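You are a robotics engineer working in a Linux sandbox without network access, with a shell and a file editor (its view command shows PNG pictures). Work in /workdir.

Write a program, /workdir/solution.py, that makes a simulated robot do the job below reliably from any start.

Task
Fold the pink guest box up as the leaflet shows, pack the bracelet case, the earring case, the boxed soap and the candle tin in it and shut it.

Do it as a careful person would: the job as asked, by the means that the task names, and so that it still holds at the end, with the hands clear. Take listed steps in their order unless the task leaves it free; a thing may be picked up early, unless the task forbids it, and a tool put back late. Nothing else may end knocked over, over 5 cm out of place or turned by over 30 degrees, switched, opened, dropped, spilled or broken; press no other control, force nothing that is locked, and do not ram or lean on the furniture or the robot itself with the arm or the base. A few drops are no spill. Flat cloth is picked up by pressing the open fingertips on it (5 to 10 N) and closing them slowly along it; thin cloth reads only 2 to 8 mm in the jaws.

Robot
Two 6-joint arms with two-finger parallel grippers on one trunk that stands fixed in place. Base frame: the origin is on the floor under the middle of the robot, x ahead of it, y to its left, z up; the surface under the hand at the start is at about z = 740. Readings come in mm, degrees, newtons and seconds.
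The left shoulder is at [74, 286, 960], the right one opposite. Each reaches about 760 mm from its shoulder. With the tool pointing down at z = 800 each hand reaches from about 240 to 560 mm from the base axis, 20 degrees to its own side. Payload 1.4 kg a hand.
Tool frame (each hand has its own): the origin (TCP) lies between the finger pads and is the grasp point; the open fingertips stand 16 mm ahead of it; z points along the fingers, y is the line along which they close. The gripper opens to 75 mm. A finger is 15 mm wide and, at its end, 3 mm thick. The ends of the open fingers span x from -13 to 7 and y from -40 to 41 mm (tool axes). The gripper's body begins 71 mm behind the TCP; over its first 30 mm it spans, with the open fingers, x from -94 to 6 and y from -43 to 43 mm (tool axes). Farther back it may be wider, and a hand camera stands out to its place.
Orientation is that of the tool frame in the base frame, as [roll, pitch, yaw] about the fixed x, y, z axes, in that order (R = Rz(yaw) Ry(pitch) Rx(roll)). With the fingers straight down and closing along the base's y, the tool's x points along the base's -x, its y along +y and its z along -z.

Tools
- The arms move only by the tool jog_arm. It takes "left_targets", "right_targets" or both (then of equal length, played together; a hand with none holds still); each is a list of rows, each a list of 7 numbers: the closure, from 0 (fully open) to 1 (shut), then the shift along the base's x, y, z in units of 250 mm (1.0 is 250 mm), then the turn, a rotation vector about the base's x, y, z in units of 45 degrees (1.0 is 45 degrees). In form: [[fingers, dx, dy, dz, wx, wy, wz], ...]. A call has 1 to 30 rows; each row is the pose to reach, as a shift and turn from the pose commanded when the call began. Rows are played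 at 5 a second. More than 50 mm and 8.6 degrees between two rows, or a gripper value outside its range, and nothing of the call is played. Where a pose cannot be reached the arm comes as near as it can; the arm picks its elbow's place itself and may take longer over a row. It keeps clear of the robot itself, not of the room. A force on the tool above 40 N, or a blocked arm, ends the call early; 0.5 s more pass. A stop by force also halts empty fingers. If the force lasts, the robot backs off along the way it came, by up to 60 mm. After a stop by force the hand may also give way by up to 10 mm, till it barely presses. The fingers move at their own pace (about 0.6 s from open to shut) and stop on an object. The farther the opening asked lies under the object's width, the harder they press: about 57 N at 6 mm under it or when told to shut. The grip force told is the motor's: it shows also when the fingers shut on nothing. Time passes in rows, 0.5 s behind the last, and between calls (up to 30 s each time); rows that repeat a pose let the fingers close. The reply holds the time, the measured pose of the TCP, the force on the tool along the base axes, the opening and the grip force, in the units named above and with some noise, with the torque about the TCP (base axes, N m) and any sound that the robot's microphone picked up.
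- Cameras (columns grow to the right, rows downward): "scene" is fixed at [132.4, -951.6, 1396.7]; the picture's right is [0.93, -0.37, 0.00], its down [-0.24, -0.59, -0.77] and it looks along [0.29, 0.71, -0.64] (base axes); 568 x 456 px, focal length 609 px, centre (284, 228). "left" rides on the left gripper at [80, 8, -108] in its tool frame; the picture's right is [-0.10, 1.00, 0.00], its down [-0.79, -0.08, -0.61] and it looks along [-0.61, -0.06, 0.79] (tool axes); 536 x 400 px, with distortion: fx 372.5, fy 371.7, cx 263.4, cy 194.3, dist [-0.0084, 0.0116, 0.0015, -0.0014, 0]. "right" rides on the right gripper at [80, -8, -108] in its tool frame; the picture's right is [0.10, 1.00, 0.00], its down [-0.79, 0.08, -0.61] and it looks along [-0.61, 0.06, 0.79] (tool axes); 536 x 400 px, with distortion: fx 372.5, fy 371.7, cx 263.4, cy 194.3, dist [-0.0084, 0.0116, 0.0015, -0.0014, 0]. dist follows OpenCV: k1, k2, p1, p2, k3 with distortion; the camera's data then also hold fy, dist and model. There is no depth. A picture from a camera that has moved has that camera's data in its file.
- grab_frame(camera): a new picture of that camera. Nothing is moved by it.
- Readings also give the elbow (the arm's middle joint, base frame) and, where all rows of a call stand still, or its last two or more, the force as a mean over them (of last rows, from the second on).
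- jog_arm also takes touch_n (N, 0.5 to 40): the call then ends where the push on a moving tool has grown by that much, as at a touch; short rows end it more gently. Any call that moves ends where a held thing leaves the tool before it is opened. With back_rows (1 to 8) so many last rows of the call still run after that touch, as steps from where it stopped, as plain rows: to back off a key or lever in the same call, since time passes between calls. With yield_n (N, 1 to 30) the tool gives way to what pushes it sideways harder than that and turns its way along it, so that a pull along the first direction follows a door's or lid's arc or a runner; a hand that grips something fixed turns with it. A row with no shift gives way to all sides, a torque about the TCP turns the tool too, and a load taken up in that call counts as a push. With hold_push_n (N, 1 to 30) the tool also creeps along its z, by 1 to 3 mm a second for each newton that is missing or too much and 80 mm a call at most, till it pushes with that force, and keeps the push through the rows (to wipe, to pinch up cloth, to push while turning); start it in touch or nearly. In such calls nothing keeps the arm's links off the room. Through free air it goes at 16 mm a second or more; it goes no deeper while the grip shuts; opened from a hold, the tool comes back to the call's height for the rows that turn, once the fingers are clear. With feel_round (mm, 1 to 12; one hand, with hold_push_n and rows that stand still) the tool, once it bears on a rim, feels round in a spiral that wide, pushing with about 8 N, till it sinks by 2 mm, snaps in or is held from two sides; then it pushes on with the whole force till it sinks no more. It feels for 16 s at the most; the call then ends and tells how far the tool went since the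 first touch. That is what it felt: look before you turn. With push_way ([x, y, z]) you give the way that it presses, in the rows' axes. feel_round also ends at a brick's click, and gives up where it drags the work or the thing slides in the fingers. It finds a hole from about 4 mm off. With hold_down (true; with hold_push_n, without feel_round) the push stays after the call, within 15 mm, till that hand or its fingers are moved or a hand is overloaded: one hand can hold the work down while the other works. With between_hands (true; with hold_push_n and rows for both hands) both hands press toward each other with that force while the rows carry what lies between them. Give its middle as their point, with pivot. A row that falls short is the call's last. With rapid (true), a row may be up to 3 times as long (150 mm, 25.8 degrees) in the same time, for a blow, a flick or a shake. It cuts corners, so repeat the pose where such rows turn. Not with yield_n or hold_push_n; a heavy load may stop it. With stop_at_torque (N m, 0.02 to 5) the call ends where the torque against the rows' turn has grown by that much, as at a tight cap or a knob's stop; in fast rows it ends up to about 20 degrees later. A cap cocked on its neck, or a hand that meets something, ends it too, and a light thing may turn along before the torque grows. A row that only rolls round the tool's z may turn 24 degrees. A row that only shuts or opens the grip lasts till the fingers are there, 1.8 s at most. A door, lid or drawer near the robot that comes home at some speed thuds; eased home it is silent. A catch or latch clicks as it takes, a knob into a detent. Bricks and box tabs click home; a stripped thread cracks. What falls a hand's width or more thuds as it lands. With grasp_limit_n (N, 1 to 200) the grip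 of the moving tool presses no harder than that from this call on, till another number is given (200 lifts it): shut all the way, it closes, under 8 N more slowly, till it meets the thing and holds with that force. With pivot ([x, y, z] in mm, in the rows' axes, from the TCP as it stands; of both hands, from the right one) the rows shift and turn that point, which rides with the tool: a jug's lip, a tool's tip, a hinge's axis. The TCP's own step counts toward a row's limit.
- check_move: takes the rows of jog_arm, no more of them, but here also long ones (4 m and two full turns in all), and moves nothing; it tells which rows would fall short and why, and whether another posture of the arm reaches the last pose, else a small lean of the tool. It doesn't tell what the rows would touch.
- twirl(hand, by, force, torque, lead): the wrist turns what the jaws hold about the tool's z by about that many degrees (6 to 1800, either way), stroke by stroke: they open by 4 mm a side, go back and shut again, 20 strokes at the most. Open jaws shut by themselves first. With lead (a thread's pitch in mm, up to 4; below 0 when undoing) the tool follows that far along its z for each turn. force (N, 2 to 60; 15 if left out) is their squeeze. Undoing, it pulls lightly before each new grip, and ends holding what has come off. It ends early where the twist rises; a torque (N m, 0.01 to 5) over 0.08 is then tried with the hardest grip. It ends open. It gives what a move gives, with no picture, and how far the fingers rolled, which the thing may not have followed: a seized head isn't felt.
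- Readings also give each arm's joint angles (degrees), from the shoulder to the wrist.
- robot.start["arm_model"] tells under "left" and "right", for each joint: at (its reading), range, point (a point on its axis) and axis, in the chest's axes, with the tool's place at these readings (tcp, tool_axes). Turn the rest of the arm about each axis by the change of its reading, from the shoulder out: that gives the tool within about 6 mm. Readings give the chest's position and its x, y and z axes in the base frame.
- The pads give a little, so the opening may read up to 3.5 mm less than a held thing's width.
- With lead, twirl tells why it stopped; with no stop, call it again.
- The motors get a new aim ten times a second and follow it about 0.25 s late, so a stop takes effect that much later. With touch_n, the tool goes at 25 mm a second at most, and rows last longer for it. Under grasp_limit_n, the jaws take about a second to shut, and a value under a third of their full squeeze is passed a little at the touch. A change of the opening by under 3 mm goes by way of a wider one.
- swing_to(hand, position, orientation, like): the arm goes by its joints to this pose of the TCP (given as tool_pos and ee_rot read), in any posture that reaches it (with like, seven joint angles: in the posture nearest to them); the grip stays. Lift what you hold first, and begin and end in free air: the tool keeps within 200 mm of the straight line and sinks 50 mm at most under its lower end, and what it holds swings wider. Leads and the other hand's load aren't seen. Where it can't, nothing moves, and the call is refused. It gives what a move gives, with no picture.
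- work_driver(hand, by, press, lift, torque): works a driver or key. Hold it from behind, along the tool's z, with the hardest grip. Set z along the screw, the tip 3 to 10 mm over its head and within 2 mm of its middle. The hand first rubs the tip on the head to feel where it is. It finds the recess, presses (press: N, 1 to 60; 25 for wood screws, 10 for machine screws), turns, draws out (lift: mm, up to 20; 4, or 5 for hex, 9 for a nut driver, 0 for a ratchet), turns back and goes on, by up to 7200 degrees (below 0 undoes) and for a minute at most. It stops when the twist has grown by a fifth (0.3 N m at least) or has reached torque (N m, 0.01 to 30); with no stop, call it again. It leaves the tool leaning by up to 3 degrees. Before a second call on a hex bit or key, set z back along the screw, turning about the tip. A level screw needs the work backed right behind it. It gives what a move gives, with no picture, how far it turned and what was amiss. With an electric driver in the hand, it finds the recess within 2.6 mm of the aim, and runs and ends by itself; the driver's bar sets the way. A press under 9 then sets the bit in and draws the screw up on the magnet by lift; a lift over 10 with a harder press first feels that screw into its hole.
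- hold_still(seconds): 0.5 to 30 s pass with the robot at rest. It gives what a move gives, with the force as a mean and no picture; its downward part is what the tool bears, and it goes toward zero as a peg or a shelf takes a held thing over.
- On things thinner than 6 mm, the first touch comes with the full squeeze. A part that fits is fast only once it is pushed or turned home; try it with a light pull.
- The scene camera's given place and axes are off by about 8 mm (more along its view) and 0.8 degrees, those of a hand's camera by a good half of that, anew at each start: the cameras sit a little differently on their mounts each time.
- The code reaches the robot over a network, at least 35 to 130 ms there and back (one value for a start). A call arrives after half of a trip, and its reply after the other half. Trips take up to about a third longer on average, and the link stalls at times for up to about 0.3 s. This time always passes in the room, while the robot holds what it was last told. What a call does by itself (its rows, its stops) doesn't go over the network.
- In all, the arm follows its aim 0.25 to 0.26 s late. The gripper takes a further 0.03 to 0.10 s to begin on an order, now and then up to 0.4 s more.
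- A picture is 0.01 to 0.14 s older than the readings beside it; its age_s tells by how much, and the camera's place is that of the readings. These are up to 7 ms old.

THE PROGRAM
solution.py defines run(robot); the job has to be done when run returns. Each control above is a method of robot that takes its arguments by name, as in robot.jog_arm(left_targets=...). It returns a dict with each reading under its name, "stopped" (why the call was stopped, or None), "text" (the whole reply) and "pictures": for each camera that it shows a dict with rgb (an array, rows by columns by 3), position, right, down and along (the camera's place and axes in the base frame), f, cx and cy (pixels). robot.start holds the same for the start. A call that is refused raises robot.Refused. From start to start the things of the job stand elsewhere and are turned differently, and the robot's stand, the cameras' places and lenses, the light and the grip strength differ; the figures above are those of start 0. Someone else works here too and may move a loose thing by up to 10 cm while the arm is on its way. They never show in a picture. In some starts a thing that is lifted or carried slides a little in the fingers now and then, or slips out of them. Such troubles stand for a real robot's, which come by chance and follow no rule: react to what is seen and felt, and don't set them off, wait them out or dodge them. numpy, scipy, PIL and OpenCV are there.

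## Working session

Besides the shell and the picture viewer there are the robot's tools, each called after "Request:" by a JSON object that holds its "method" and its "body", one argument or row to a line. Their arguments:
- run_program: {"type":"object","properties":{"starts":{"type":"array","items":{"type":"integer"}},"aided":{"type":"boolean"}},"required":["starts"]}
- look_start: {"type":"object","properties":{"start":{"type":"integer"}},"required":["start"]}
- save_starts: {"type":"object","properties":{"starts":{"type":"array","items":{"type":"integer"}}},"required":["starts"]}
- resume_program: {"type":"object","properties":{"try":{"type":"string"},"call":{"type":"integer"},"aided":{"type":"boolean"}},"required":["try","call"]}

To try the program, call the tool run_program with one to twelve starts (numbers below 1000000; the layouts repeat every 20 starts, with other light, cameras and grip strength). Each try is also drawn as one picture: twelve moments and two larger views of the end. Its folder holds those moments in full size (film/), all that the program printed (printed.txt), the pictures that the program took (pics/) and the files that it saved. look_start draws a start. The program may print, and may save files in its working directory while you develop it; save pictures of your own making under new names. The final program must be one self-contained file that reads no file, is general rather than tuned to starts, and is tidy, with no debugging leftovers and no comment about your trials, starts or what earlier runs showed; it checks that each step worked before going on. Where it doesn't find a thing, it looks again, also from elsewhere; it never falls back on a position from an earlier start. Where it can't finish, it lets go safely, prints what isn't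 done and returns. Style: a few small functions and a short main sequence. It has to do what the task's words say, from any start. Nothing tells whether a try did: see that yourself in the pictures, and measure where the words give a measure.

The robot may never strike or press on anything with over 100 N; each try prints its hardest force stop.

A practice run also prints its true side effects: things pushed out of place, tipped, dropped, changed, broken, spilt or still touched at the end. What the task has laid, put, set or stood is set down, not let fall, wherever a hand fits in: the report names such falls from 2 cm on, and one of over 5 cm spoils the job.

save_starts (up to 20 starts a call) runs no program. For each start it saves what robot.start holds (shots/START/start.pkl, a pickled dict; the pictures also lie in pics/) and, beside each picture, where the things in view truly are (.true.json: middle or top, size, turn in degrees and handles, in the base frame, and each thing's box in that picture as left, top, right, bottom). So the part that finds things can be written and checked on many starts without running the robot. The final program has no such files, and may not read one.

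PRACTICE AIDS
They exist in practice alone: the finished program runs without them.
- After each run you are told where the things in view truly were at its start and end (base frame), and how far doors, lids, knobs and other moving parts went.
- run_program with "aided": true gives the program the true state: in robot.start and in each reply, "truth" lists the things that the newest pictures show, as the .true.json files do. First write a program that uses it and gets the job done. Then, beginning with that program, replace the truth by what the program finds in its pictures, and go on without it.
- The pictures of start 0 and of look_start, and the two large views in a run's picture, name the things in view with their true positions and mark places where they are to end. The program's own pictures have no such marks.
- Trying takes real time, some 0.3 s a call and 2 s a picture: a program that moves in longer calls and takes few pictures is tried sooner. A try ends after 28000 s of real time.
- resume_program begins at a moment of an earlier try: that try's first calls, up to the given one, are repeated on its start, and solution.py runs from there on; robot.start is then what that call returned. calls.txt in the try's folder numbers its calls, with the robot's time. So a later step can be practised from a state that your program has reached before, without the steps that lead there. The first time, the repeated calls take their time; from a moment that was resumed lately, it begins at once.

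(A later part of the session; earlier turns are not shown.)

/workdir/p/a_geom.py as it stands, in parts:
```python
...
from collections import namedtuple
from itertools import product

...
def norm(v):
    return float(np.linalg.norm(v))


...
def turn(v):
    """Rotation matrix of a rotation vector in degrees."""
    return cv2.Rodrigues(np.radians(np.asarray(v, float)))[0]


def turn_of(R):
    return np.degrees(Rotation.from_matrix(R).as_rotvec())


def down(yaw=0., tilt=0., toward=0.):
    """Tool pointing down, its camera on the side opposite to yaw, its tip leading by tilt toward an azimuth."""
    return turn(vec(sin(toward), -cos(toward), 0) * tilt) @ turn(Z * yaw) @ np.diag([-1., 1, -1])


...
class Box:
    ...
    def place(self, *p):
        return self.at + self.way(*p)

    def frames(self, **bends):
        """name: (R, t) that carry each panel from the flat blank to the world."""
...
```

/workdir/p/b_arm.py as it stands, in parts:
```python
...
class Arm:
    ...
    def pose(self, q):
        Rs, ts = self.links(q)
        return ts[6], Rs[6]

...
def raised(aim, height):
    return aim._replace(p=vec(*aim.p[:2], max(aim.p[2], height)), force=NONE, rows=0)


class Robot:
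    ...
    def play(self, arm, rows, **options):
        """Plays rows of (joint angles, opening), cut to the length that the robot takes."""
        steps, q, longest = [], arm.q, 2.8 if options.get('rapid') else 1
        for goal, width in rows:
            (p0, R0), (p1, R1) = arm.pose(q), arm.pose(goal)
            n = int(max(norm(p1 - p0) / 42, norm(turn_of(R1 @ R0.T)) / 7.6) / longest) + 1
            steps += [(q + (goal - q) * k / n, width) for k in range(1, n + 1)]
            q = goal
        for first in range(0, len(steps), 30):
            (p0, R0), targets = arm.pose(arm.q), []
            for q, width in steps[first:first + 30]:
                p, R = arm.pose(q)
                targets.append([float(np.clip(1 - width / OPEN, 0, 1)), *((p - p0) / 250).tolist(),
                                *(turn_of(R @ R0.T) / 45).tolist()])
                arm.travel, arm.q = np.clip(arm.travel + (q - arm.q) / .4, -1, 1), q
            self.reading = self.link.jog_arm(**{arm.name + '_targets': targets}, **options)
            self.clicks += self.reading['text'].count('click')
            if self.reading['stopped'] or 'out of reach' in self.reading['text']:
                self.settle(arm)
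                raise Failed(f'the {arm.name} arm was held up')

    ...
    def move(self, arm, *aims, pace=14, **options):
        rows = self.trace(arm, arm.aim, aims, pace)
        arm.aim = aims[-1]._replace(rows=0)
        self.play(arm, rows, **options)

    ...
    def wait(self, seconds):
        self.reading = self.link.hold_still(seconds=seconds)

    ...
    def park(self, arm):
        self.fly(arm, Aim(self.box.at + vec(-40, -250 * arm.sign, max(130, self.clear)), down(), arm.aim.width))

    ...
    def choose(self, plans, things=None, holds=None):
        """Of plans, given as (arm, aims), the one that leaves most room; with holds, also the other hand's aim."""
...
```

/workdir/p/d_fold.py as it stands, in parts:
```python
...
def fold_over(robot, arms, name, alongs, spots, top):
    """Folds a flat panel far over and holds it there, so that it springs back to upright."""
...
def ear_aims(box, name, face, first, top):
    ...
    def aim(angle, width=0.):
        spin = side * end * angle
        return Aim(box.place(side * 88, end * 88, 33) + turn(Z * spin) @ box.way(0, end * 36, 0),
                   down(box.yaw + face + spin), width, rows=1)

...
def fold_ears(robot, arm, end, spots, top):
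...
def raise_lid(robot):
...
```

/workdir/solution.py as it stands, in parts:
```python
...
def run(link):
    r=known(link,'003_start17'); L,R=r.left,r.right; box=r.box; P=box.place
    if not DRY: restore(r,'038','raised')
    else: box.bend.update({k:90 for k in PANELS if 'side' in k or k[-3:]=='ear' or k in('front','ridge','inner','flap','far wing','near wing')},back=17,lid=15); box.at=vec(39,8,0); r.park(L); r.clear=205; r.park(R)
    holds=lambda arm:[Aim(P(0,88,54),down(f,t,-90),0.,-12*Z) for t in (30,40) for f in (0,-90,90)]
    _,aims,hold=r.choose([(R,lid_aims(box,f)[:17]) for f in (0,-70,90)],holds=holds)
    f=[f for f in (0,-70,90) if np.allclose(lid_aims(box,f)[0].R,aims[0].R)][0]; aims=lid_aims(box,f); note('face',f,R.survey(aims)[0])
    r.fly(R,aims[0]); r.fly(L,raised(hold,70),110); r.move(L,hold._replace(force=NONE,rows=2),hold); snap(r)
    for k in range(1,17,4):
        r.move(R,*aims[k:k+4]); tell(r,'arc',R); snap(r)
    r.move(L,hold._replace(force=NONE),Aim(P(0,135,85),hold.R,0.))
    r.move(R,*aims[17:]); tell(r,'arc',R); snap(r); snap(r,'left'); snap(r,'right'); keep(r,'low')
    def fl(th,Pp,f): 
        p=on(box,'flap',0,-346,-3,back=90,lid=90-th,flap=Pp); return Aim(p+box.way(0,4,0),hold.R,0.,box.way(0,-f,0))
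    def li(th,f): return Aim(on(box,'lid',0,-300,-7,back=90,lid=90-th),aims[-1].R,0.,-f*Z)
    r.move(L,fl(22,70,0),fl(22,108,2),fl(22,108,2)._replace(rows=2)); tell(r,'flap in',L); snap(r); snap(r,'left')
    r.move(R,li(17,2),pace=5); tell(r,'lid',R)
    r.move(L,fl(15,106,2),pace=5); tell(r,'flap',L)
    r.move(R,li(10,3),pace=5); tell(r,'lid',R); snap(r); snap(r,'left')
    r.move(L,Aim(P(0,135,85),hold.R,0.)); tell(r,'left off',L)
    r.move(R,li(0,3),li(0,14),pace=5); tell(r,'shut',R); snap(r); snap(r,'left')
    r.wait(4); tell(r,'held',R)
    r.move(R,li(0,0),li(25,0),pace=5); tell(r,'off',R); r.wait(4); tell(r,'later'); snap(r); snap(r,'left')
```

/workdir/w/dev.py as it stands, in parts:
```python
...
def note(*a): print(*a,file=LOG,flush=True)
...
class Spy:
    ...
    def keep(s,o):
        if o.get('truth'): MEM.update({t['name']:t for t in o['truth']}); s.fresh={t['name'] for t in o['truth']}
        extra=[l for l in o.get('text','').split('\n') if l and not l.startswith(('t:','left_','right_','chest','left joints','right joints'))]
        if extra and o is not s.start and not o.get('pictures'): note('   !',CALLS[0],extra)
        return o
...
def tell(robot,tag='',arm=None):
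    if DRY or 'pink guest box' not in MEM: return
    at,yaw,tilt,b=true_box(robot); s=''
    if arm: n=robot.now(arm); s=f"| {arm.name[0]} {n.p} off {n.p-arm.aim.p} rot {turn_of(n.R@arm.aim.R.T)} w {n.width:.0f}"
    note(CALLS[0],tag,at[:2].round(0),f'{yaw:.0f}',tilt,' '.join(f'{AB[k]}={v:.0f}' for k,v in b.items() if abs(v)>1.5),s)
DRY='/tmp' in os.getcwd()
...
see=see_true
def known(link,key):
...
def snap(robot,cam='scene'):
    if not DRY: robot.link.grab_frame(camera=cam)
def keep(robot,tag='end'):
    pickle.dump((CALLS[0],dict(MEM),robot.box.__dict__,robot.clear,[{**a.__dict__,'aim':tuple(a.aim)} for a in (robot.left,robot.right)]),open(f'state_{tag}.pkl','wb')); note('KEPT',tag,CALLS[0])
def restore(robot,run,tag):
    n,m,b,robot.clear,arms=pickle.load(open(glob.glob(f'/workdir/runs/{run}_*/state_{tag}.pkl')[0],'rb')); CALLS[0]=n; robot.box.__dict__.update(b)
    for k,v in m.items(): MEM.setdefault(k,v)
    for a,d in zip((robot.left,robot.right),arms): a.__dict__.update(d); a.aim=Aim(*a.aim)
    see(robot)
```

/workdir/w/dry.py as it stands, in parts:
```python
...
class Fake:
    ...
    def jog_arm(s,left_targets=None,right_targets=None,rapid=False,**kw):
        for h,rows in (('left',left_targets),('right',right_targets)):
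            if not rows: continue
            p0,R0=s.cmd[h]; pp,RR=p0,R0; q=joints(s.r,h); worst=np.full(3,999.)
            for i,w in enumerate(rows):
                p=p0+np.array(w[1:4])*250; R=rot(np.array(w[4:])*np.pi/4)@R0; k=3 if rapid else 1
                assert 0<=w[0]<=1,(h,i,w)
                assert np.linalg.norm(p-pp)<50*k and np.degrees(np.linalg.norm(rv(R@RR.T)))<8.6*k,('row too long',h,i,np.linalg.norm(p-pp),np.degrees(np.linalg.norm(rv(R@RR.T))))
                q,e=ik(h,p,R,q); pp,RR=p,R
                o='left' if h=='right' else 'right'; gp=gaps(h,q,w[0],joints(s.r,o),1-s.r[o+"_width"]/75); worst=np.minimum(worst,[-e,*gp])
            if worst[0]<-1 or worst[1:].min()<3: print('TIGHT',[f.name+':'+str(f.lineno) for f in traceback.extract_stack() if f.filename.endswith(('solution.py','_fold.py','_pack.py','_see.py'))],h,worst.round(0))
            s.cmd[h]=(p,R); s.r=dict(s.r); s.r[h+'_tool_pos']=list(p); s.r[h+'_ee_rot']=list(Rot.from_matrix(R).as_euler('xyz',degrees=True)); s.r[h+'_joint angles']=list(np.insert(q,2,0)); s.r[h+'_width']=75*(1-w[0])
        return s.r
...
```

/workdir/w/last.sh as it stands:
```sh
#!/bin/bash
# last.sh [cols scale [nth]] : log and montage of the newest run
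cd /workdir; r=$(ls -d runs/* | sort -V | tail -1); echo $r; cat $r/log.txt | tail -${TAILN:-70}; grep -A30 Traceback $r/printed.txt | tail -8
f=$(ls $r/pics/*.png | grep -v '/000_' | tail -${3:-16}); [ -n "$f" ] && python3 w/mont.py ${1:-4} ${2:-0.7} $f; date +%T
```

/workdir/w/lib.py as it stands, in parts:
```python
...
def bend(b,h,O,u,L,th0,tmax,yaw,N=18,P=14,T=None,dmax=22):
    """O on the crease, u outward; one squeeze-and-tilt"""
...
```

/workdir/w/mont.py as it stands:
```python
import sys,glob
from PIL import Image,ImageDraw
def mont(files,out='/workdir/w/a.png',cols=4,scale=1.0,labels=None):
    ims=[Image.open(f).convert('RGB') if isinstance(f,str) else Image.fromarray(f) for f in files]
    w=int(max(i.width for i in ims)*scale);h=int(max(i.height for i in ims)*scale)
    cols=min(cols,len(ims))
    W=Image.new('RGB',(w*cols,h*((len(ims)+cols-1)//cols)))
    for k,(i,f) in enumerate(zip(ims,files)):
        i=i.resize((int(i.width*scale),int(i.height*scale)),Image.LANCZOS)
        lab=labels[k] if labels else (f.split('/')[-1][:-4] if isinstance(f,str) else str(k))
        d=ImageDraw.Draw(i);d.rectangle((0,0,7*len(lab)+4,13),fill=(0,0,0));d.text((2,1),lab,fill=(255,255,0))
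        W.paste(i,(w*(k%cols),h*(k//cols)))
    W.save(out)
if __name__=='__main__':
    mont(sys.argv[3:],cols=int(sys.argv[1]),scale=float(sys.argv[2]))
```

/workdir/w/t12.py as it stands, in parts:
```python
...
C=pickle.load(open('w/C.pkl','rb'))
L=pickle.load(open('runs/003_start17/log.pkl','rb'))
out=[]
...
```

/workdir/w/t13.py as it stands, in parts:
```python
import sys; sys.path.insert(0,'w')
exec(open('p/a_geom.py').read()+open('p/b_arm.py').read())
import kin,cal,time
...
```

Request:
{"method": "resume_program", "body": {
  "try": "038_start17",
  "call": 201,
  "aided": true
}}

```text
start 17: the program ran to its end; ended at 522 s after 34 calls; force stops 0; side effects: none; picture: runs/039_start17/film.png
truly, at the start (base frame, mm): pink guest box middle [348.0, -28.0, 750.0], turned 180.0 degrees; bracelet case middle [478.0, 340.0, 760.0], turned 69.0 degrees; pink guest box inside top [348.0, -30.0, 752.0], turned 180.0 degrees; earring case middle [278.0, 437.0, 753.0], turned -94.0 degrees; boxed soap middle [210.0, 180.0, 760.0], turned 60.0 degrees; candle tin middle [366.0, -557.0, 753.0], turned 57.0 degrees; pink guest box inner wall middle [348.0, 149.0, 750.0], turned to 0.0 degrees (shut 90.0, open 0.0); pink guest box wall top middle [348.0, 120.0, 750.0], turned to -0.0 degrees (shut 90.0, open 0.0); pink guest box front wall middle [348.0, 90.0, 750.0], turned to -0.0 degrees (shut 90.0, open 0.0); pink guest box lid flap middle [348.0, -368.0, 750.0], turned to 0.0 degrees (shut 90.0, open 0.0); pink guest box right front ear middle [235.0, 89.0, 750.0], turned to -0.0 degrees (shut 90.0, open 0.0); pink guest box left front ear middle [461.0, 89.0, 750.0], turned to -0.0 degrees (shut 90.0, open 0.0); pink guest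 box right lid wing middle [245.0, -263.0, 750.0], turned to 0.0 degrees (shut 90.0, open 0.0); pink guest box lid middle [348.0, -260.0, 750.0], turned to 0.0 degrees (shut 90.0, open 0.0); pink guest box right side middle [235.0, -28.0, 750.0], turned to 0.0 degrees (shut 90.0, open 0.0); packing board middle [348.0, -50.0, 744.0], turned -90.0 degrees
truly, at the end (base frame, mm): pink guest box middle [383.0, -31.0, 750.0], turned -179.0 degrees; bracelet case middle [478.0, 340.0, 760.0], turned 69.0 degrees; pink guest box inside top [383.0, -32.0, 752.0], turned -179.0 degrees; earring case middle [278.0, 437.0, 753.0], turned -94.0 degrees; boxed soap middle [210.0, 180.0, 760.0], turned 60.0 degrees; candle tin middle [366.0, -557.0, 753.0], turned 57.0 degrees; pink guest box wall top middle [382.0, 58.0, 804.0], turned to 88.2 degrees (shut 90.0, open 0.0); pink guest box front wall middle [382.0, 61.0, 777.0], turned to 89.5 degrees (shut 90.0, open 0.0); pink guest box inner wall middle [382.0, 54.0, 778.0], turned to 91.1 degrees (shut 90.0, open 0.0); pink guest box left side middle [470.0, -30.0, 777.0], turned to 89.1 degrees (shut 90.0, open 0.0); pink guest box right side middle [296.0, -32.0, 777.0], turned to 89.1 degrees (shut 90.0, open 0.0); packing board middle [348.0, -50.0, 744.0], turned -90.0 degrees; pink guest box left back ear middle [442.0, -123.0, 777.0], turned to 79.4 degrees (shut 90.0, open 0.0); pink guest box right back ear middle [326.0, -125.0, 777.0], turned to 79.2 degrees (shut 90.0, open 0.0); pink guest box back wall middle [385.0, -148.0, 755.0], turned to 8.9 degrees (shut 90.0, open 0.0); pink guest box lid middle [386.0, -257.0, 786.0], turned to 9.3 degrees (shut 90.0, open 0.0)
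truly, parts that move: pink guest box inner wall turns from 90 (shut) to 0 (open) degrees: 0 at the start, 0 to 98.3 on the way, 91.1 at the end; pink guest box wall top turns from 90 (shut) to 0 (open) degrees: -0 at the start, -0 to 89.7 on the way, 88.2 at the end; pink guest box front wall turns from 90 (shut) to 0 (open) degrees: -0 at the start, -0 to 89.7 on the way, 89.5 at the end; pink guest box lid flap turns from 90 (shut) to 0 (open) degrees: 0 at the start, 0 to 7.1 on the way, 7.1 at the end; pink guest box right front ear turns from 90 (shut) to 0 (open) degrees: -0 at the start, -0 to -0 on the way, -0 at the end; pink guest box left front ear turns from 90 (shut) to 0 (open) degrees: -0 at the start, -0 to -0 on the way, -0 at the end; pink guest box right lid wing turns from 90 (shut) to 0 (open) degrees: 0 at the start, -0.2 to 0.3 on the way, 0.3 at the end; pink guest box lid turns from 90 (shut) to 0 (open) degrees: 0 at the start, -0.2 to 38.9 on the way, 9.3 at the end
```

```bash
cd /workdir; w/last.sh 4 0.7 12
```

```text
runs/039_start17
0 see [36.  1.] 0 0 Sn=89 Ebn=79 Ebf=80 F=90 T=88 I=91 B=12 L=12 Wf=53 P=7 
201 see [36.  1.] 0 0 Sn=89 Ebn=79 Ebf=80 F=90 T=88 I=91 B=12 L=12 Wf=53 P=7 
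room right 6.6
face 0 66.39577180247623
206 arc [35. -3.] 1 0 Sn=89 Sf=89 F=90 T=88 I=91 L=9 Wf=53 P=7 | r [  36.87 -253.91  128.76] off [0.87 2.65 2.01] rot [ 1.25  0.1  -0.61] w 0
208 arc [35. -3.] 1 0 Sn=89 Sf=89 Ebn=79 F=90 T=88 I=91 L=9 Wf=53 P=7 | r [  33.61 -184.21  180.39] off [-2.39  3.49 -0.16] rot [ 1.36  0.77 -0.36] w 0
210 arc [35. -3.] 1 0 Sn=89 Sf=89 Ebn=79 Ebf=79 F=90 T=88 I=91 B=9 L=9 Wf=53 | r [  35.27 -103.82  202.81] off [-0.73  2.63  1.  ] rot [ 0.86  0.15 -0.13] w 0
212 arc [35. -3.] 1 0 Sn=89 Sf=89 Ebn=79 Ebf=79 F=90 T=88 I=91 B=9 L=9 Wf=53 | r [ 35.14 -21.99 189.89] off [-0.86  1.6   1.22] rot [0.76 0.07 0.29] w 0
215 arc [35. -3.] 1 0 Sn=89 Sf=89 Ebn=79 Ebf=79 F=90 T=88 I=91 B=9 L=9 | r [ 35.24  50.34 113.86] off [-0.76 -0.9  -1.08] rot [ 0.    0.2  -0.12] w 0
KEPT low 218
219 flap in [35. -3.] 1 0 Sn=89 Sf=89 Ebn=79 Ebf=79 F=90 T=88 I=91 B=9 L=9 | l [35.82 72.06 93.43] off [-0.18 -5.38  4.67] rot [-1.24 -0.36 -0.5 ] w 0
222 lid [35. -3.] 1 0 Sn=89 Sf=89 Ebn=79 Ebf=79 F=90 T=88 I=91 B=9 L=9 | r [34.93 51.36 97.77] off [-1.07 -4.85 -4.57] rot [-0.66  0.35  0.09] w 0
223 flap [35. -3.] 1 0 Sn=89 Sf=89 Ebn=79 Ebf=79 F=90 T=88 I=91 B=9 L=9 | l [36.54 72.36 75.45] off [ 0.54 -9.35  6.94] rot [-1.57 -0.59 -0.46] w 0
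224 lid [35. -3.] 1 0 Sn=89 Sf=89 Ebn=79 Ebf=79 F=90 T=88 I=91 B=9 L=9 | r [35.17 54.63 77.05] off [-0.83 -6.65 -7.02] rot [-1.27  0.43  0.2 ] w 0
227 left off [35. -3.] 1 0 Sn=89 Sf=89 Ebn=79 Ebf=79 F=90 T=88 I=91 B=9 L=9 | l [ 36.11 134.31  82.9 ] off [ 0.11 -1.69 -2.1 ] rot [ 0.13  0.03 -0.32] w 0
228 shut [35. -3.] 1 0 Sn=89 Sf=89 Ebn=79 Ebf=79 F=90 T=88 I=91 B=9 L=9 | r [21.35 31.69 11.97] off [-14.65 -32.91 -45.23] rot [-8.55  2.7  -0.06] w 0
231 held [35. -3.] 1 0 Sn=89 Sf=89 Ebn=79 Ebf=79 F=90 T=88 I=91 B=9 L=9 | r [21.25 31.79 11.87] off [-14.75 -32.81 -45.33] rot [-8.55  2.7  -0.06] w 0
232 off [35. -3.] 1 0 Sn=89 Sf=89 Ebn=79 Ebf=79 F=90 T=88 I=91 B=9 L=9 | r [ 34.36  48.33 117.46] off [-1.64  0.59 -4.82] rot [-0.61  0.42 -0.1 ] w 0
233 later [35. -3.] 1 0 Sn=89 Sf=89 Ebn=79 Ebf=79 F=90 T=88 I=91 B=9 L=9 
19:42:46
```

View /workdir/w/a.png

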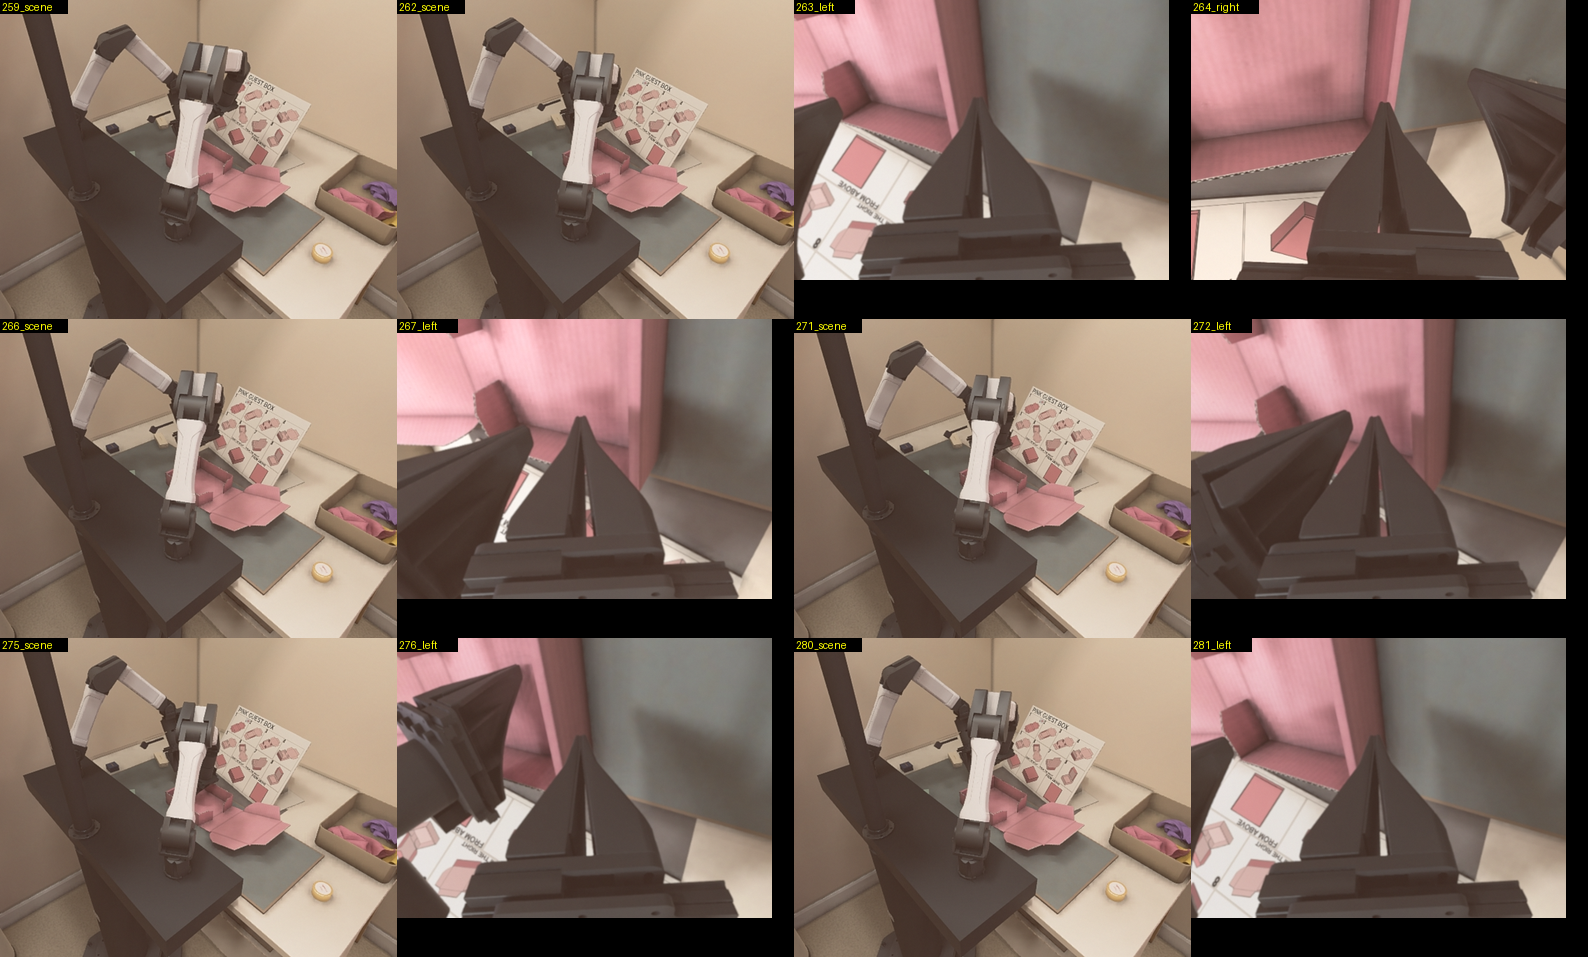

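```bash
cd /workdir; python3 - <<'E'
s=open('solution.py').read()
s=s.replace("if not DRY: restore(r,'038','raised')","""if not DRY:
        restore(r,'037','front')
        _,(a,),_=r.choose([(L,[Aim(P(0,86,54),down(f),0.)]) for f in (-90,90)])
        r.fly(L,raised(a,66)); r.move(L,a._replace(rows=3),a._replace(force=-25*Z,rows=5),a._replace(rows=4),raised(a,70)); r.park(L)
        spots=[(0,-50),(0,-25),(0,0)]
        fold_over(r,[R],'far wing',(0,20,-20),spots,160)
        fold_over(r,[R],'near wing',(0,20,-20),spots,160); keep(r,'wings')
        fold_over(r,[R],'flap',(0,20,-20),spots,115); keep(r,'flap')
        raise_lid(r); r.park(R); snap(r); see(r); keep(r,'raised')""")
s=s.replace("r.move(L,fl(22,70,0),fl(22,108,2),fl(22,108,2)._replace(rows=2))","r.move(L,fl(22,60,0),fl(22,108,4),fl(22,108,4)._replace(rows=2),pace=6)").replace("fl(15,106,2)","fl(15,106,4)")
open('solution.py','w').write(s)
E
python3 w/dry.py 17 2>&1 | tail -2
```

```text
TIGHT ['run:43'] right [ -0. 153.  -5.]
dry ok
```

Request:
{"method": "resume_program", "body": {
  "try": "037_start17",
  "call": 129,
  "aided": true
}}

```text
start 17: the program ran to its end; ended at 531 s after 111 calls; force stops 0; side effects: none; picture: runs/040_start17/film.png
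truly, at the start (base frame, mm): pink guest box middle [348.0, -28.0, 750.0], turned 180.0 degrees; bracelet case middle [478.0, 340.0, 760.0], turned 69.0 degrees; pink guest box inside top [348.0, -30.0, 752.0], turned 180.0 degrees; earring case middle [278.0, 437.0, 753.0], turned -94.0 degrees; boxed soap middle [210.0, 180.0, 760.0], turned 60.0 degrees; candle tin middle [366.0, -557.0, 753.0], turned 57.0 degrees; pink guest box inner wall middle [348.0, 149.0, 750.0], turned to 0.0 degrees (shut 90.0, open 0.0); pink guest box wall top middle [348.0, 120.0, 750.0], turned to -0.0 degrees (shut 90.0, open 0.0); pink guest box front wall middle [348.0, 90.0, 750.0], turned to -0.0 degrees (shut 90.0, open 0.0); pink guest box lid flap middle [348.0, -368.0, 750.0], turned to 0.0 degrees (shut 90.0, open 0.0); pink guest box right front ear middle [235.0, 89.0, 750.0], turned to -0.0 degrees (shut 90.0, open 0.0); pink guest box left front ear middle [461.0, 89.0, 750.0], turned to -0.0 degrees (shut 90.0, open 0.0); pink guest box right lid wing middle [245.0, -263.0, 750.0], turned to 0.0 degrees (shut 90.0, open 0.0); pink guest box lid middle [348.0, -260.0, 750.0], turned to 0.0 degrees (shut 90.0, open 0.0); pink guest box right side middle [235.0, -28.0, 750.0], turned to 0.0 degrees (shut 90.0, open 0.0); packing board middle [348.0, -50.0, 744.0], turned -90.0 degrees
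truly, at the end (base frame, mm): pink guest box middle [371.0, 0.0, 750.0], turned 170.0 degrees; bracelet case middle [478.0, 340.0, 760.0], turned 69.0 degrees; earring case middle [278.0, 437.0, 753.0], turned -94.0 degrees; boxed soap middle [210.0, 180.0, 760.0], turned 60.0 degrees; candle tin middle [366.0, -557.0, 753.0], turned 57.0 degrees; pink guest box wall top middle [387.0, 87.0, 804.0], turned to 86.7 degrees (shut 90.0, open 0.0); pink guest box lid flap middle [382.0, 59.0, 819.0], turned to 70.1 degrees (shut 90.0, open 0.0); pink guest box front wall middle [387.0, 90.0, 777.0], turned to 89.5 degrees (shut 90.0, open 0.0); pink guest box inner wall middle [386.0, 83.0, 778.0], turned to 92.5 degrees (shut 90.0, open 0.0); pink guest box lid middle [365.0, -36.0, 817.0], turned to 108.0 degrees (shut 90.0, open 0.0); pink guest box left lid wing middle [442.0, -41.0, 798.0], turned to 105.2 degrees (shut 90.0, open 0.0); pink guest box right lid wing middle [291.0, -14.0, 798.0], turned to 105.2 degrees (shut 90.0, open 0.0); pink guest box left side middle [457.0, -15.0, 777.0], turned to 88.9 degrees (shut 90.0, open 0.0); pink guest box right side middle [286.0, 15.0, 777.0], turned to 88.9 degrees (shut 90.0, open 0.0); packing board middle [348.0, -50.0, 744.0], turned -90.0 degrees; pink guest box back wall middle [353.0, -105.0, 773.0], turned to 57.8 degrees (shut 90.0, open 0.0)
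truly, parts that move: pink guest box inner wall turns from 90 (shut) to 0 (open) degrees: 0 at the start, 0 to 98.3 on the way, 92.5 at the end; pink guest box wall top turns from 90 (shut) to 0 (open) degrees: -0 at the start, -0 to 89.6 on the way, 86.7 at the end; pink guest box front wall turns from 90 (shut) to 0 (open) degrees: -0 at the start, -0 to 90.5 on the way, 89.5 at the end; pink guest box lid flap turns from 90 (shut) to 0 (open) degrees: 0 at the start, 0 to 122.4 on the way, 70.1 at the end; pink guest box right front ear turns from 90 (shut) to 0 (open) degrees: -0 at the start, -0 to -0 on the way, -0 at the end; pink guest box left front ear turns from 90 (shut) to 0 (open) degrees: -0 at the start, -0 to -0 on the way, -0 at the end; pink guest box right lid wing turns from 90 (shut) to 0 (open) degrees: 0 at the start, 0 to 163.2 on the way, 105.2 at the end; pink guest box lid turns from 90 (shut) to 0 (open) degrees: 0 at the start, -0.1 to 113.4 on the way, 108 at the end
```

```bash
cd /workdir; TAILN=48 w/last.sh 4 0.7 16
```

```text
runs/040_start17
161 top [31.  0.] -2 0 Ebn=79 Ebf=79 F=90 T=90 I=90 Wn=8 Wf=94 
162 held [31.  0.] -3 0 Ebn=79 Ebf=79 F=90 T=90 I=90 Wn=8 Wf=94 | r [ -43.55 -221.03   -0.42] off [ 19.19   1.8  -16.39] rot [ 1.11 -4.57  1.41] w 3
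163 see [31.  0.] -3 0 Ebn=79 Ebf=79 F=90 T=90 I=90 Wn=8 Wf=94 
room right 1.0
167 top [33.  1.] -2 0 Ebn=79 Ebf=79 F=90 T=90 I=90 Wn=22 Wf=94 
168 held [33.  1.] -2 0 Ebn=79 Ebf=79 F=90 T=90 I=90 Wn=22 Wf=94 | r [ -52.44 -217.48   -0.08] off [ 14.96   2.67 -15.93] rot [ 1.13 -3.86  1.33] w 4
169 see [33.  1.] -2 0 Ebn=79 Ebf=79 F=90 T=90 I=90 Wn=22 Wf=94 
room right 17.97
174 top [33.  1.] -1 0 Sn=90 Sf=90 Ebn=79 Ebf=79 I=90 Wn=162 Wf=94 | r [  15.51 -245.6    10.32] off [ 2.81 -2.16 -1.67] rot [-0.25 -0.6  -0.21] w 75
175 held [33.  1.] -1 0 Sn=90 Sf=90 Ebn=79 Ebf=79 I=90 Wn=163 Wf=94 
177 see [33.  1.] -1 0 Ebn=79 Ebf=79 F=90 T=90 I=90 Wn=95 Wf=94 
KEPT wings 177
room right 18.0
181 top [33.  0.] -1 0 Sn=90 Ebn=79 Ebf=79 F=90 T=90 I=90 Wn=95 Wf=94 P=15 
182 held [33.  0.] -1 0 Sn=90 Ebn=79 Ebf=79 F=90 T=90 I=90 Wn=95 Wf=94 P=15 | r [  28.53 -309.71    2.14] off [  1.16  12.23 -14.18] rot [ 3.45 -0.96 -0.64] w 11
183 see [33.  0.] -1 0 Ebn=79 Ebf=79 F=90 T=90 I=90 Wn=95 Wf=94 P=15 
room right 18.0
187 top [34.  0.] -2 0 Sn=90 Ebn=79 Ebf=79 F=90 T=90 I=90 Wn=95 Wf=93 P=58 
188 held [34. 11.] -1 0 Sn=90 Ebn=78 Ebf=79 F=90 T=90 I=90 Wn=95 Wf=93 P=45 | r [  29.06 -324.09   10.46] off [ 1.69 -1.78 -5.36] rot [ 0.19 -1.05 -0.67] w 41
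189 see [34. 11.] -1 0 Sn=90 Ebn=78 Ebf=79 F=90 T=90 I=90 Wn=95 Wf=93 P=24 
room right 17.97
193 top [34. 11.] -1 0 Sn=90 Sf=90 Ebn=78 Ebf=79 I=90 Wn=95 Wf=93 P=122 | r [  30.2  -250.79   31.33] off [ 0.85  4.73 -0.62] rot [ 1.05 -0.39  0.09] w 75
194 held [34. 11.] -2 0 Sn=90 Sf=90 Ebn=78 Ebf=79 I=90 Wn=95 Wf=93 P=122 
196 see [34. 11.] -2 0 Sn=90 Ebn=78 Ebf=79 F=90 T=90 I=90 Wn=95 Wf=93 P=70 
KEPT flap 196
room right 17.96
201 up [33. 12.] -2 6 Sn=89 Sf=89 Ebn=81 Ebf=81 F=89 T=87 I=92 L=47 Wf=89 P=70 | r [ 112.44 -118.99  149.08] off [  0.5   -6.55 -11.93] rot [-1.39  0.49 -0.53] w 2
203 rest [33. 11.] -2 0 Sn=89 Sf=89 Ebn=79 Ebf=80 F=90 T=87 I=92 L=16 Wf=90 P=70 | r [ 109.38 -186.68  123.  ] off [ 0.15  3.27 -2.55] rot [ 0.5  -0.   -0.06] w 36
204 see [33. 11.] -2 0 Sf=89 Ebn=79 Ebf=80 F=90 T=87 B=17 L=16 Wn=95 Wf=90 P=70 
206 see [33. 11.] -2 0 Ebn=79 Ebf=80 F=90 T=87 I=92 B=17 L=16 Wn=95 Wf=90 P=70 
KEPT raised 206
room right 6.6
face 0 75.9923214063233
211 arc [33. 11.] -2 0 Sn=89 Sf=89 F=90 T=87 I=92 B=19 L=34 Wn=95 Wf=90 P=70 | r [  24.76 -228.92  142.56] off [ 0.17  0.91 -1.29] rot [ 1.09  0.15 -0.21] w 0
213 arc [33. 11.] -2 3 Sn=89 Sf=89 F=90 T=87 I=92 B=22 L=53 Wn=95 Wf=90 P=70 | r [  26.76 -163.5   183.88] off [-0.21 -1.68 -3.1 ] rot [0.17 0.29 0.08] w 0
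215 arc [33. 11.] -2 4 Sn=89 Sf=89 Ebn=82 F=90 T=87 I=92 L=74 Wn=95 Wf=90 P=70 | r [ 28.67 -85.09 203.21] off [-1.02 -1.27  1.33] rot [0.47 0.04 0.02] w 0
217 arc [33. 11.] -2 7 Sn=89 Sf=89 Ebn=96 F=90 T=87 I=92 L=69 Wn=95 Wf=90 P=70 | r [ 30.58 -15.63 204.38] off [-1.81 -9.12 18.66] rot [ 0.83 -0.53 -0.62] w 0
220 arc [23. 28.] -10 0 Sn=89 Sf=89 Ebn=169 Ebf=169 F=90 T=87 I=92 L=93 Wf=105 P=70 | r [ 31.37  64.01 104.12] off [ -3.39   2.8  -10.82] rot [ 0.32  1.89 -0.82] w 0
KEPT low 223
224 flap in [23. 28.] -10 0 Sn=89 Sf=89 F=90 T=87 I=92 B=58 L=102 Wn=104 Wf=104 P=70 | l [35.43 79.69 96.9 ] off [-0.24 -7.7   8.14] rot [-2.18 -0.16 -0.69] w 0
227 lid [23. 28.] -10 0 Sn=89 Sf=89 F=90 T=87 I=92 B=58 L=102 Wn=104 Wf=103 P=70 | r [31.57 62.39 99.12] off [-3.36 -3.79 -3.21] rot [-0.59  1.01 -0.06] w 0
228 flap [23. 28.] -10 0 Sn=89 Sf=89 F=90 T=87 I=92 B=54 L=110 Wn=104 Wf=104 P=70 | l [35.55 76.68 84.13] off [ -0.26 -14.98  15.62] rot [-2.9  -0.37 -1.06] w 0
229 lid [23. 28.] -10 0 Sn=89 Sf=89 F=90 T=87 I=92 B=54 L=111 Wn=106 Wf=106 P=70 | r [34.11 64.09 83.87] off [-1.   -7.16 -0.2 ] rot [-1.02  0.42 -0.13] w 0
232 left off [23. 28.] -10 0 Sn=89 Sf=89 F=90 T=87 I=92 B=54 L=111 Wf=106 P=70 | l [ 37.14 142.94  82.5 ] off [-0.57 -2.98 -2.5 ] rot [-0.18  0.53 -0.12] w 0
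233 shut [23. 28.] -10 0 Sn=89 Sf=89 F=90 T=87 I=92 B=59 L=113 Wf=130 P=70 | r [35.33 70.43 63.6 ] off [ 0.11 -4.13  6.4 ] rot [-0.36  0.01 -0.  ] w 0
236 held [23. 28.] -10 0 Sn=89 Sf=89 F=89 T=87 I=92 B=60 L=113 Wf=134 P=70 | r [35.65 71.76 61.98] off [ 0.43 -2.8   4.78] rot [-0.16  0.    0.09] w 0
237 off [23. 28.] -10 0 Sn=89 Sf=89 F=90 T=87 I=92 B=58 L=108 Wf=105 P=70 | r [ 31.89  58.58 117.  ] off [-2.74  0.87 -5.27] rot [-0.04  0.69  0.06] w 0
238 later [23. 28.] -10 0 Sn=89 Sf=89 F=90 T=87 I=92 B=58 L=108 Wf=105 P=70 
19:51:15
```

View /workdir/w/a.png

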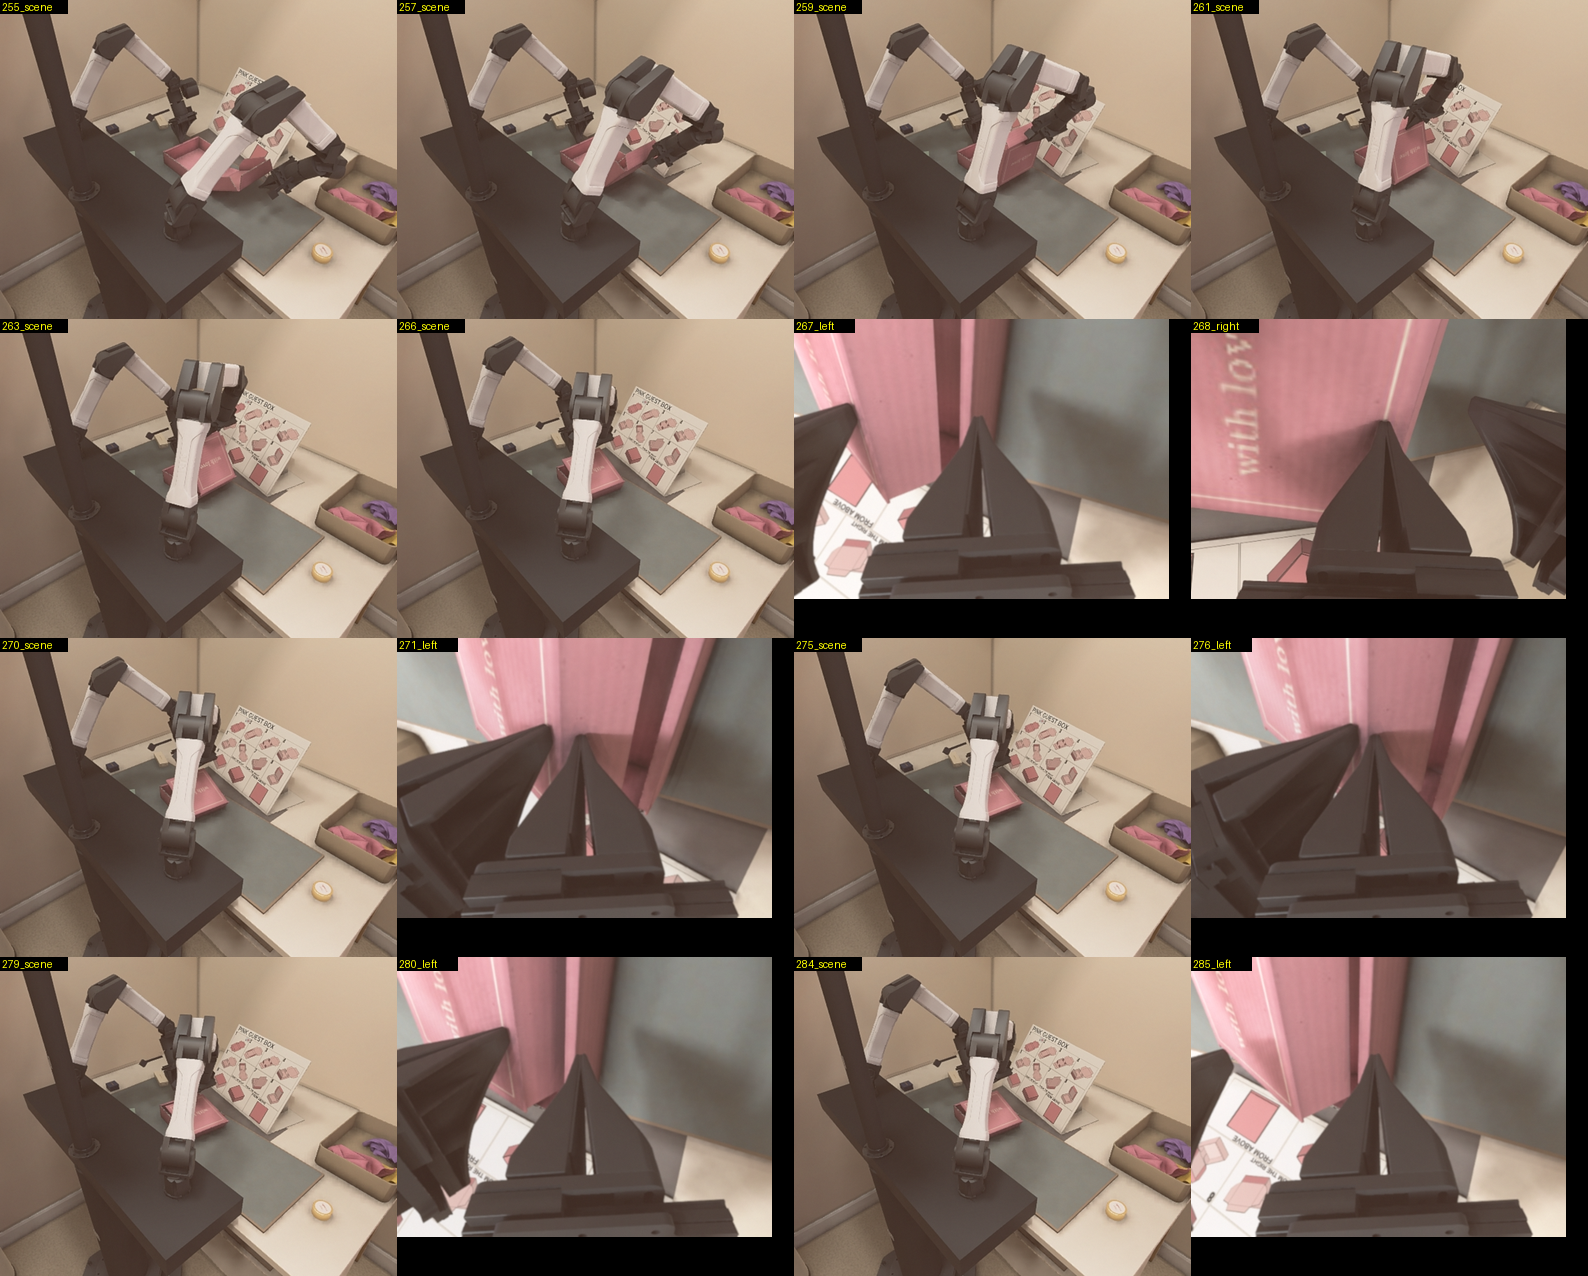

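```bash
cd /workdir; python3 - <<'E'
s=open('p/d_fold.py').read()
s=s.replace("box.place(side * 88, end * 88, 33) + turn(Z * spin) @ box.way(0, end * 36, 0)","box.place(side * 87, end * 88, 34) + turn(Z * spin) @ box.way(0, end * 42, 0)")
open('p/d_fold.py','w').write(s)
E
cat > solution.py <<'E'
import sys; sys.path.insert(0,'/workdir/w')
from dev import *
def on(box,name,x,y,z,**b):
    R,t=box.frames(**b)[name]; return R@vec(x,y,z)+t
def back_aims(box,x=0):
    aims=[]
    for B in np.linspace(box.bend['back'],90,9):
        R=down(box.yaw,np.interp(B,[20,90],[62,52]),box.yaw+90)
        aims.append(Aim(on(box,'back',x,-135,-5,back=B),R,0.,box.way(0,B/15,0),rows=2))
    return [aims[0]._replace(p=aims[0].p+box.way(0,-170,10),force=NONE,rows=0),aims[0]._replace(force=NONE,rows=0)]+aims
def span(box,tilt,width,push,press,x=0):
    R=down(box.yaw,tilt,box.yaw+90)
    return Aim(box.place(x,-94,38)+box.way(0,cos(tilt),sin(tilt))*width/2,R,width,box.way(0,push,-press),width/2*np.sign(R[1,1]),rows=0)
def close(r):
    L,R=r.left,r.right; box=r.box; P=box.place
    holds=lambda arm:[Aim(P(0,88,54),down(f,t,-90),0.,-14*Z) for t in (12,25) for f in (90,0)]
    _,aims,hold=r.choose([(R,back_aims(box))],holds=holds); note('hold',hold.R)
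    r.fly(R,aims[0]); r.fly(L,raised(hold,70),110); r.move(L,hold._replace(force=NONE,rows=2),hold); snap(r)
    r.move(R,aims[1]); tell(r,'under',R); snap(r)
    r.move(R,*aims[2:7]); tell(r,'back',R)
    r.move(R,*aims[7:]); tell(r,'back',R); snap(r); snap(r,'left')
    r.move(R,span(box,52,0,7,0),span(box,52,30,7,0)._replace(rows=4)); tell(r,'span',R); 
    r.move(R,span(box,50,75,7,1)._replace(rows=5)); tell(r,'span',R); snap(r); snap(r,'left')
    F=down(box.yaw+90,12,box.yaw-90)
    def le(y,z,f): return Aim(P(0,y+7,z),F,0.,box.way(0,-f,0))
    r.move(L,hold._replace(force=NONE),le(100,66,0),le(125,80,0)); tell(r,'left off',L)
    r.move(R,span(box,35,75,3,3),pace=5); tell(r,'span',R); snap(r); snap(r,'left'); keep(r,'low')
    r.move(L,le(76,80,4),pace=6); tell(r,'flap in',L); snap(r); snap(r,'left')
    r.move(R,span(box,30,75,4,4),pace=5); tell(r,'span',R)
    r.move(L,le(77,58,4),pace=5); tell(r,'flap down',L)
    r.move(R,span(box,20,75,4,12),pace=5); tell(r,'span',R); snap(r); snap(r,'left')
    r.move(L,le(100,66,0)); tell(r,'left off',L)
    r.move(R,span(box,12,75,2,14),pace=5); tell(r,'span',R); snap(r,'left')
    top=Aim(P(0,68,56),F,0.)
    r.move(L,le(100,95,0),raised(top,95),top,top._replace(force=-14*Z)); tell(r,'shut',L)
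    r.wait(4); tell(r,'held',L)
    r.move(R,span(box,12,75,0,0),span(box,12,75,0,0)._replace(p=P(0,-75,110)))
    r.move(L,top,raised(top,110)); tell(r,'off',L); r.wait(5); tell(r,'later'); snap(r); snap(r,'left'); r.wait(20); tell(r,'later')
def run(link):
    r=known(link,'003_start17'); L,R=r.left,r.right; box=r.box; P=box.place
    if not DRY:
        restore(r,'037','front')
        _,(a,),_=r.choose([(L,[Aim(P(0,86,54),down(f),0.)]) for f in (-90,90)])
        r.fly(L,raised(a,66)); r.move(L,a._replace(rows=3),a._replace(force=-25*Z,rows=5),a._replace(rows=4),raised(a,70)); r.park(L)
        fold_ears(r,R,'back',[(0,40),(0,60)],158)
        spots=[(0,-50),(0,-25),(0,0)]
        fold_over(r,[R],'far wing',(0,20,-20),spots,160)
        fold_over(r,[R],'near wing',(0,20,-20),spots,160); keep(r,'wings')
        fold_over(r,[R],'flap',(0,20,-20),spots,115); keep(r,'flap')
        raise_lid(r); r.park(R); snap(r); see(r); keep(r,'raised')
    else: box.bend.update({k:90 for k in PANELS if 'side' in k or k[-3:]=='ear' or k in('front','ridge','inner','flap','far wing','near wing')},back=17,lid=15); box.at=vec(39,8,0); r.park(L); r.park(R); fold_ears(r,R,'back',[(0,40),(0,60)],158); r.clear=205; r.park(R)
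    close(r)
E
python3 w/dry.py 17 2>&1 | tail -12; cat /tmp/runs/log.txt
```

```text
    self.play(arm, rows)
    ~~~~~~~~~^^^^^^^^^^^
  File "/workdir/p/b_arm.py", line 196, in play
    self.reading = self.link.jog_arm(**{arm.name + '_targets': targets}, **options)
                   ~~~~~~~~~~~~~~~~~^^^^^^^^^^^^^^^^^^^^^^^^^^^^^^^^^^^^^^^^^^^^^^^
  File "/workdir/w/dev.py", line 20, in f
    CALLS[0]+=1; return s.keep(getattr(s.r,k)(**kw))
                               ~~~~~~~~~~~~~~^^^^^^
  File "/workdir/w/dry.py", line 21, in jog_arm
    assert np.linalg.norm(p-pp)<50*k and np.degrees(np.linalg.norm(rv(R@RR.T)))<8.6*k,('row too long',h,i,np.linalg.norm(p-pp),np.degrees(np.linalg.norm(rv(R@RR.T))))
           ^^^^^^^^^^^^^^^^^^^^^^^^^^^^^^^^^^^^^^^^^^^^^^^^^^^^^^^^^^^^^^^^^^^^^^^^^^
AssertionError: ('row too long', 'right', 6, np.float64(18.869118402716857), np.float64(8.649632010843764))
room right 8.22
room right 1.89
room right 7.01
hold [[-0.  -1.   0. ]
 [-1.   0.  -0.2]
 [ 0.2 -0.  -1. ]]
```

```bash
cd /workdir; python3 - <<'E'
s=open('p/b_arm.py').read()
old=s[s.index("            (p0, R0), (p1, R1) = arm.pose(q), arm.pose(goal)"):s.index("            q = goal\n")]
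new='''            for n in count(1):
                way = [q + (goal - q) * k / n for k in range(n + 1)]
                poses = [arm.pose(q) for q in way]
                if all(max(norm(p1 - p0) / 44, norm(turn_of(R1 @ R0.T)) / 8.1) < longest
                       for (p0, R0), (p1, R1) in zip(poses, poses[1:])):
                    break
            steps += [(q, width) for q in way[1:]]
'''
s=s.replace(old,new); open('p/b_arm.py','w').write(s)
s=open('p/a_geom.py').read().replace("import product","import count, product"); open('p/a_geom.py','w').write(s)
E
python3 w/dry.py 17 2>&1 | tail -12; cat /tmp/runs/log.txt
```

```text
TIGHT ['run:52', 'close:35'] left [ -5. 159.  55.]
TIGHT ['run:52', 'close:38'] left [ -5. 167.  22.]
dry ok
room right 8.22
room right 1.89
room right 7.01
hold [[-0.  -1.   0. ]
 [-1.   0.  -0.2]
 [ 0.2 -0.  -1. ]]
KEPT low 28
```

```bash
cd /workdir; sed -i 's/F=down(box.yaw+90,12,box.yaw-90)/F=down(box.yaw,22,box.yaw-90)/; s/Aim(P(0,y+7,z),F/Aim(P(0,y+4,z),F/; s/for t in (12,25) for f in (90,0)/for t in (22,30) for f in (0,)/' solution.py; python3 w/dry.py 17 2>&1 | tail -12
```

```text
dry ok
```

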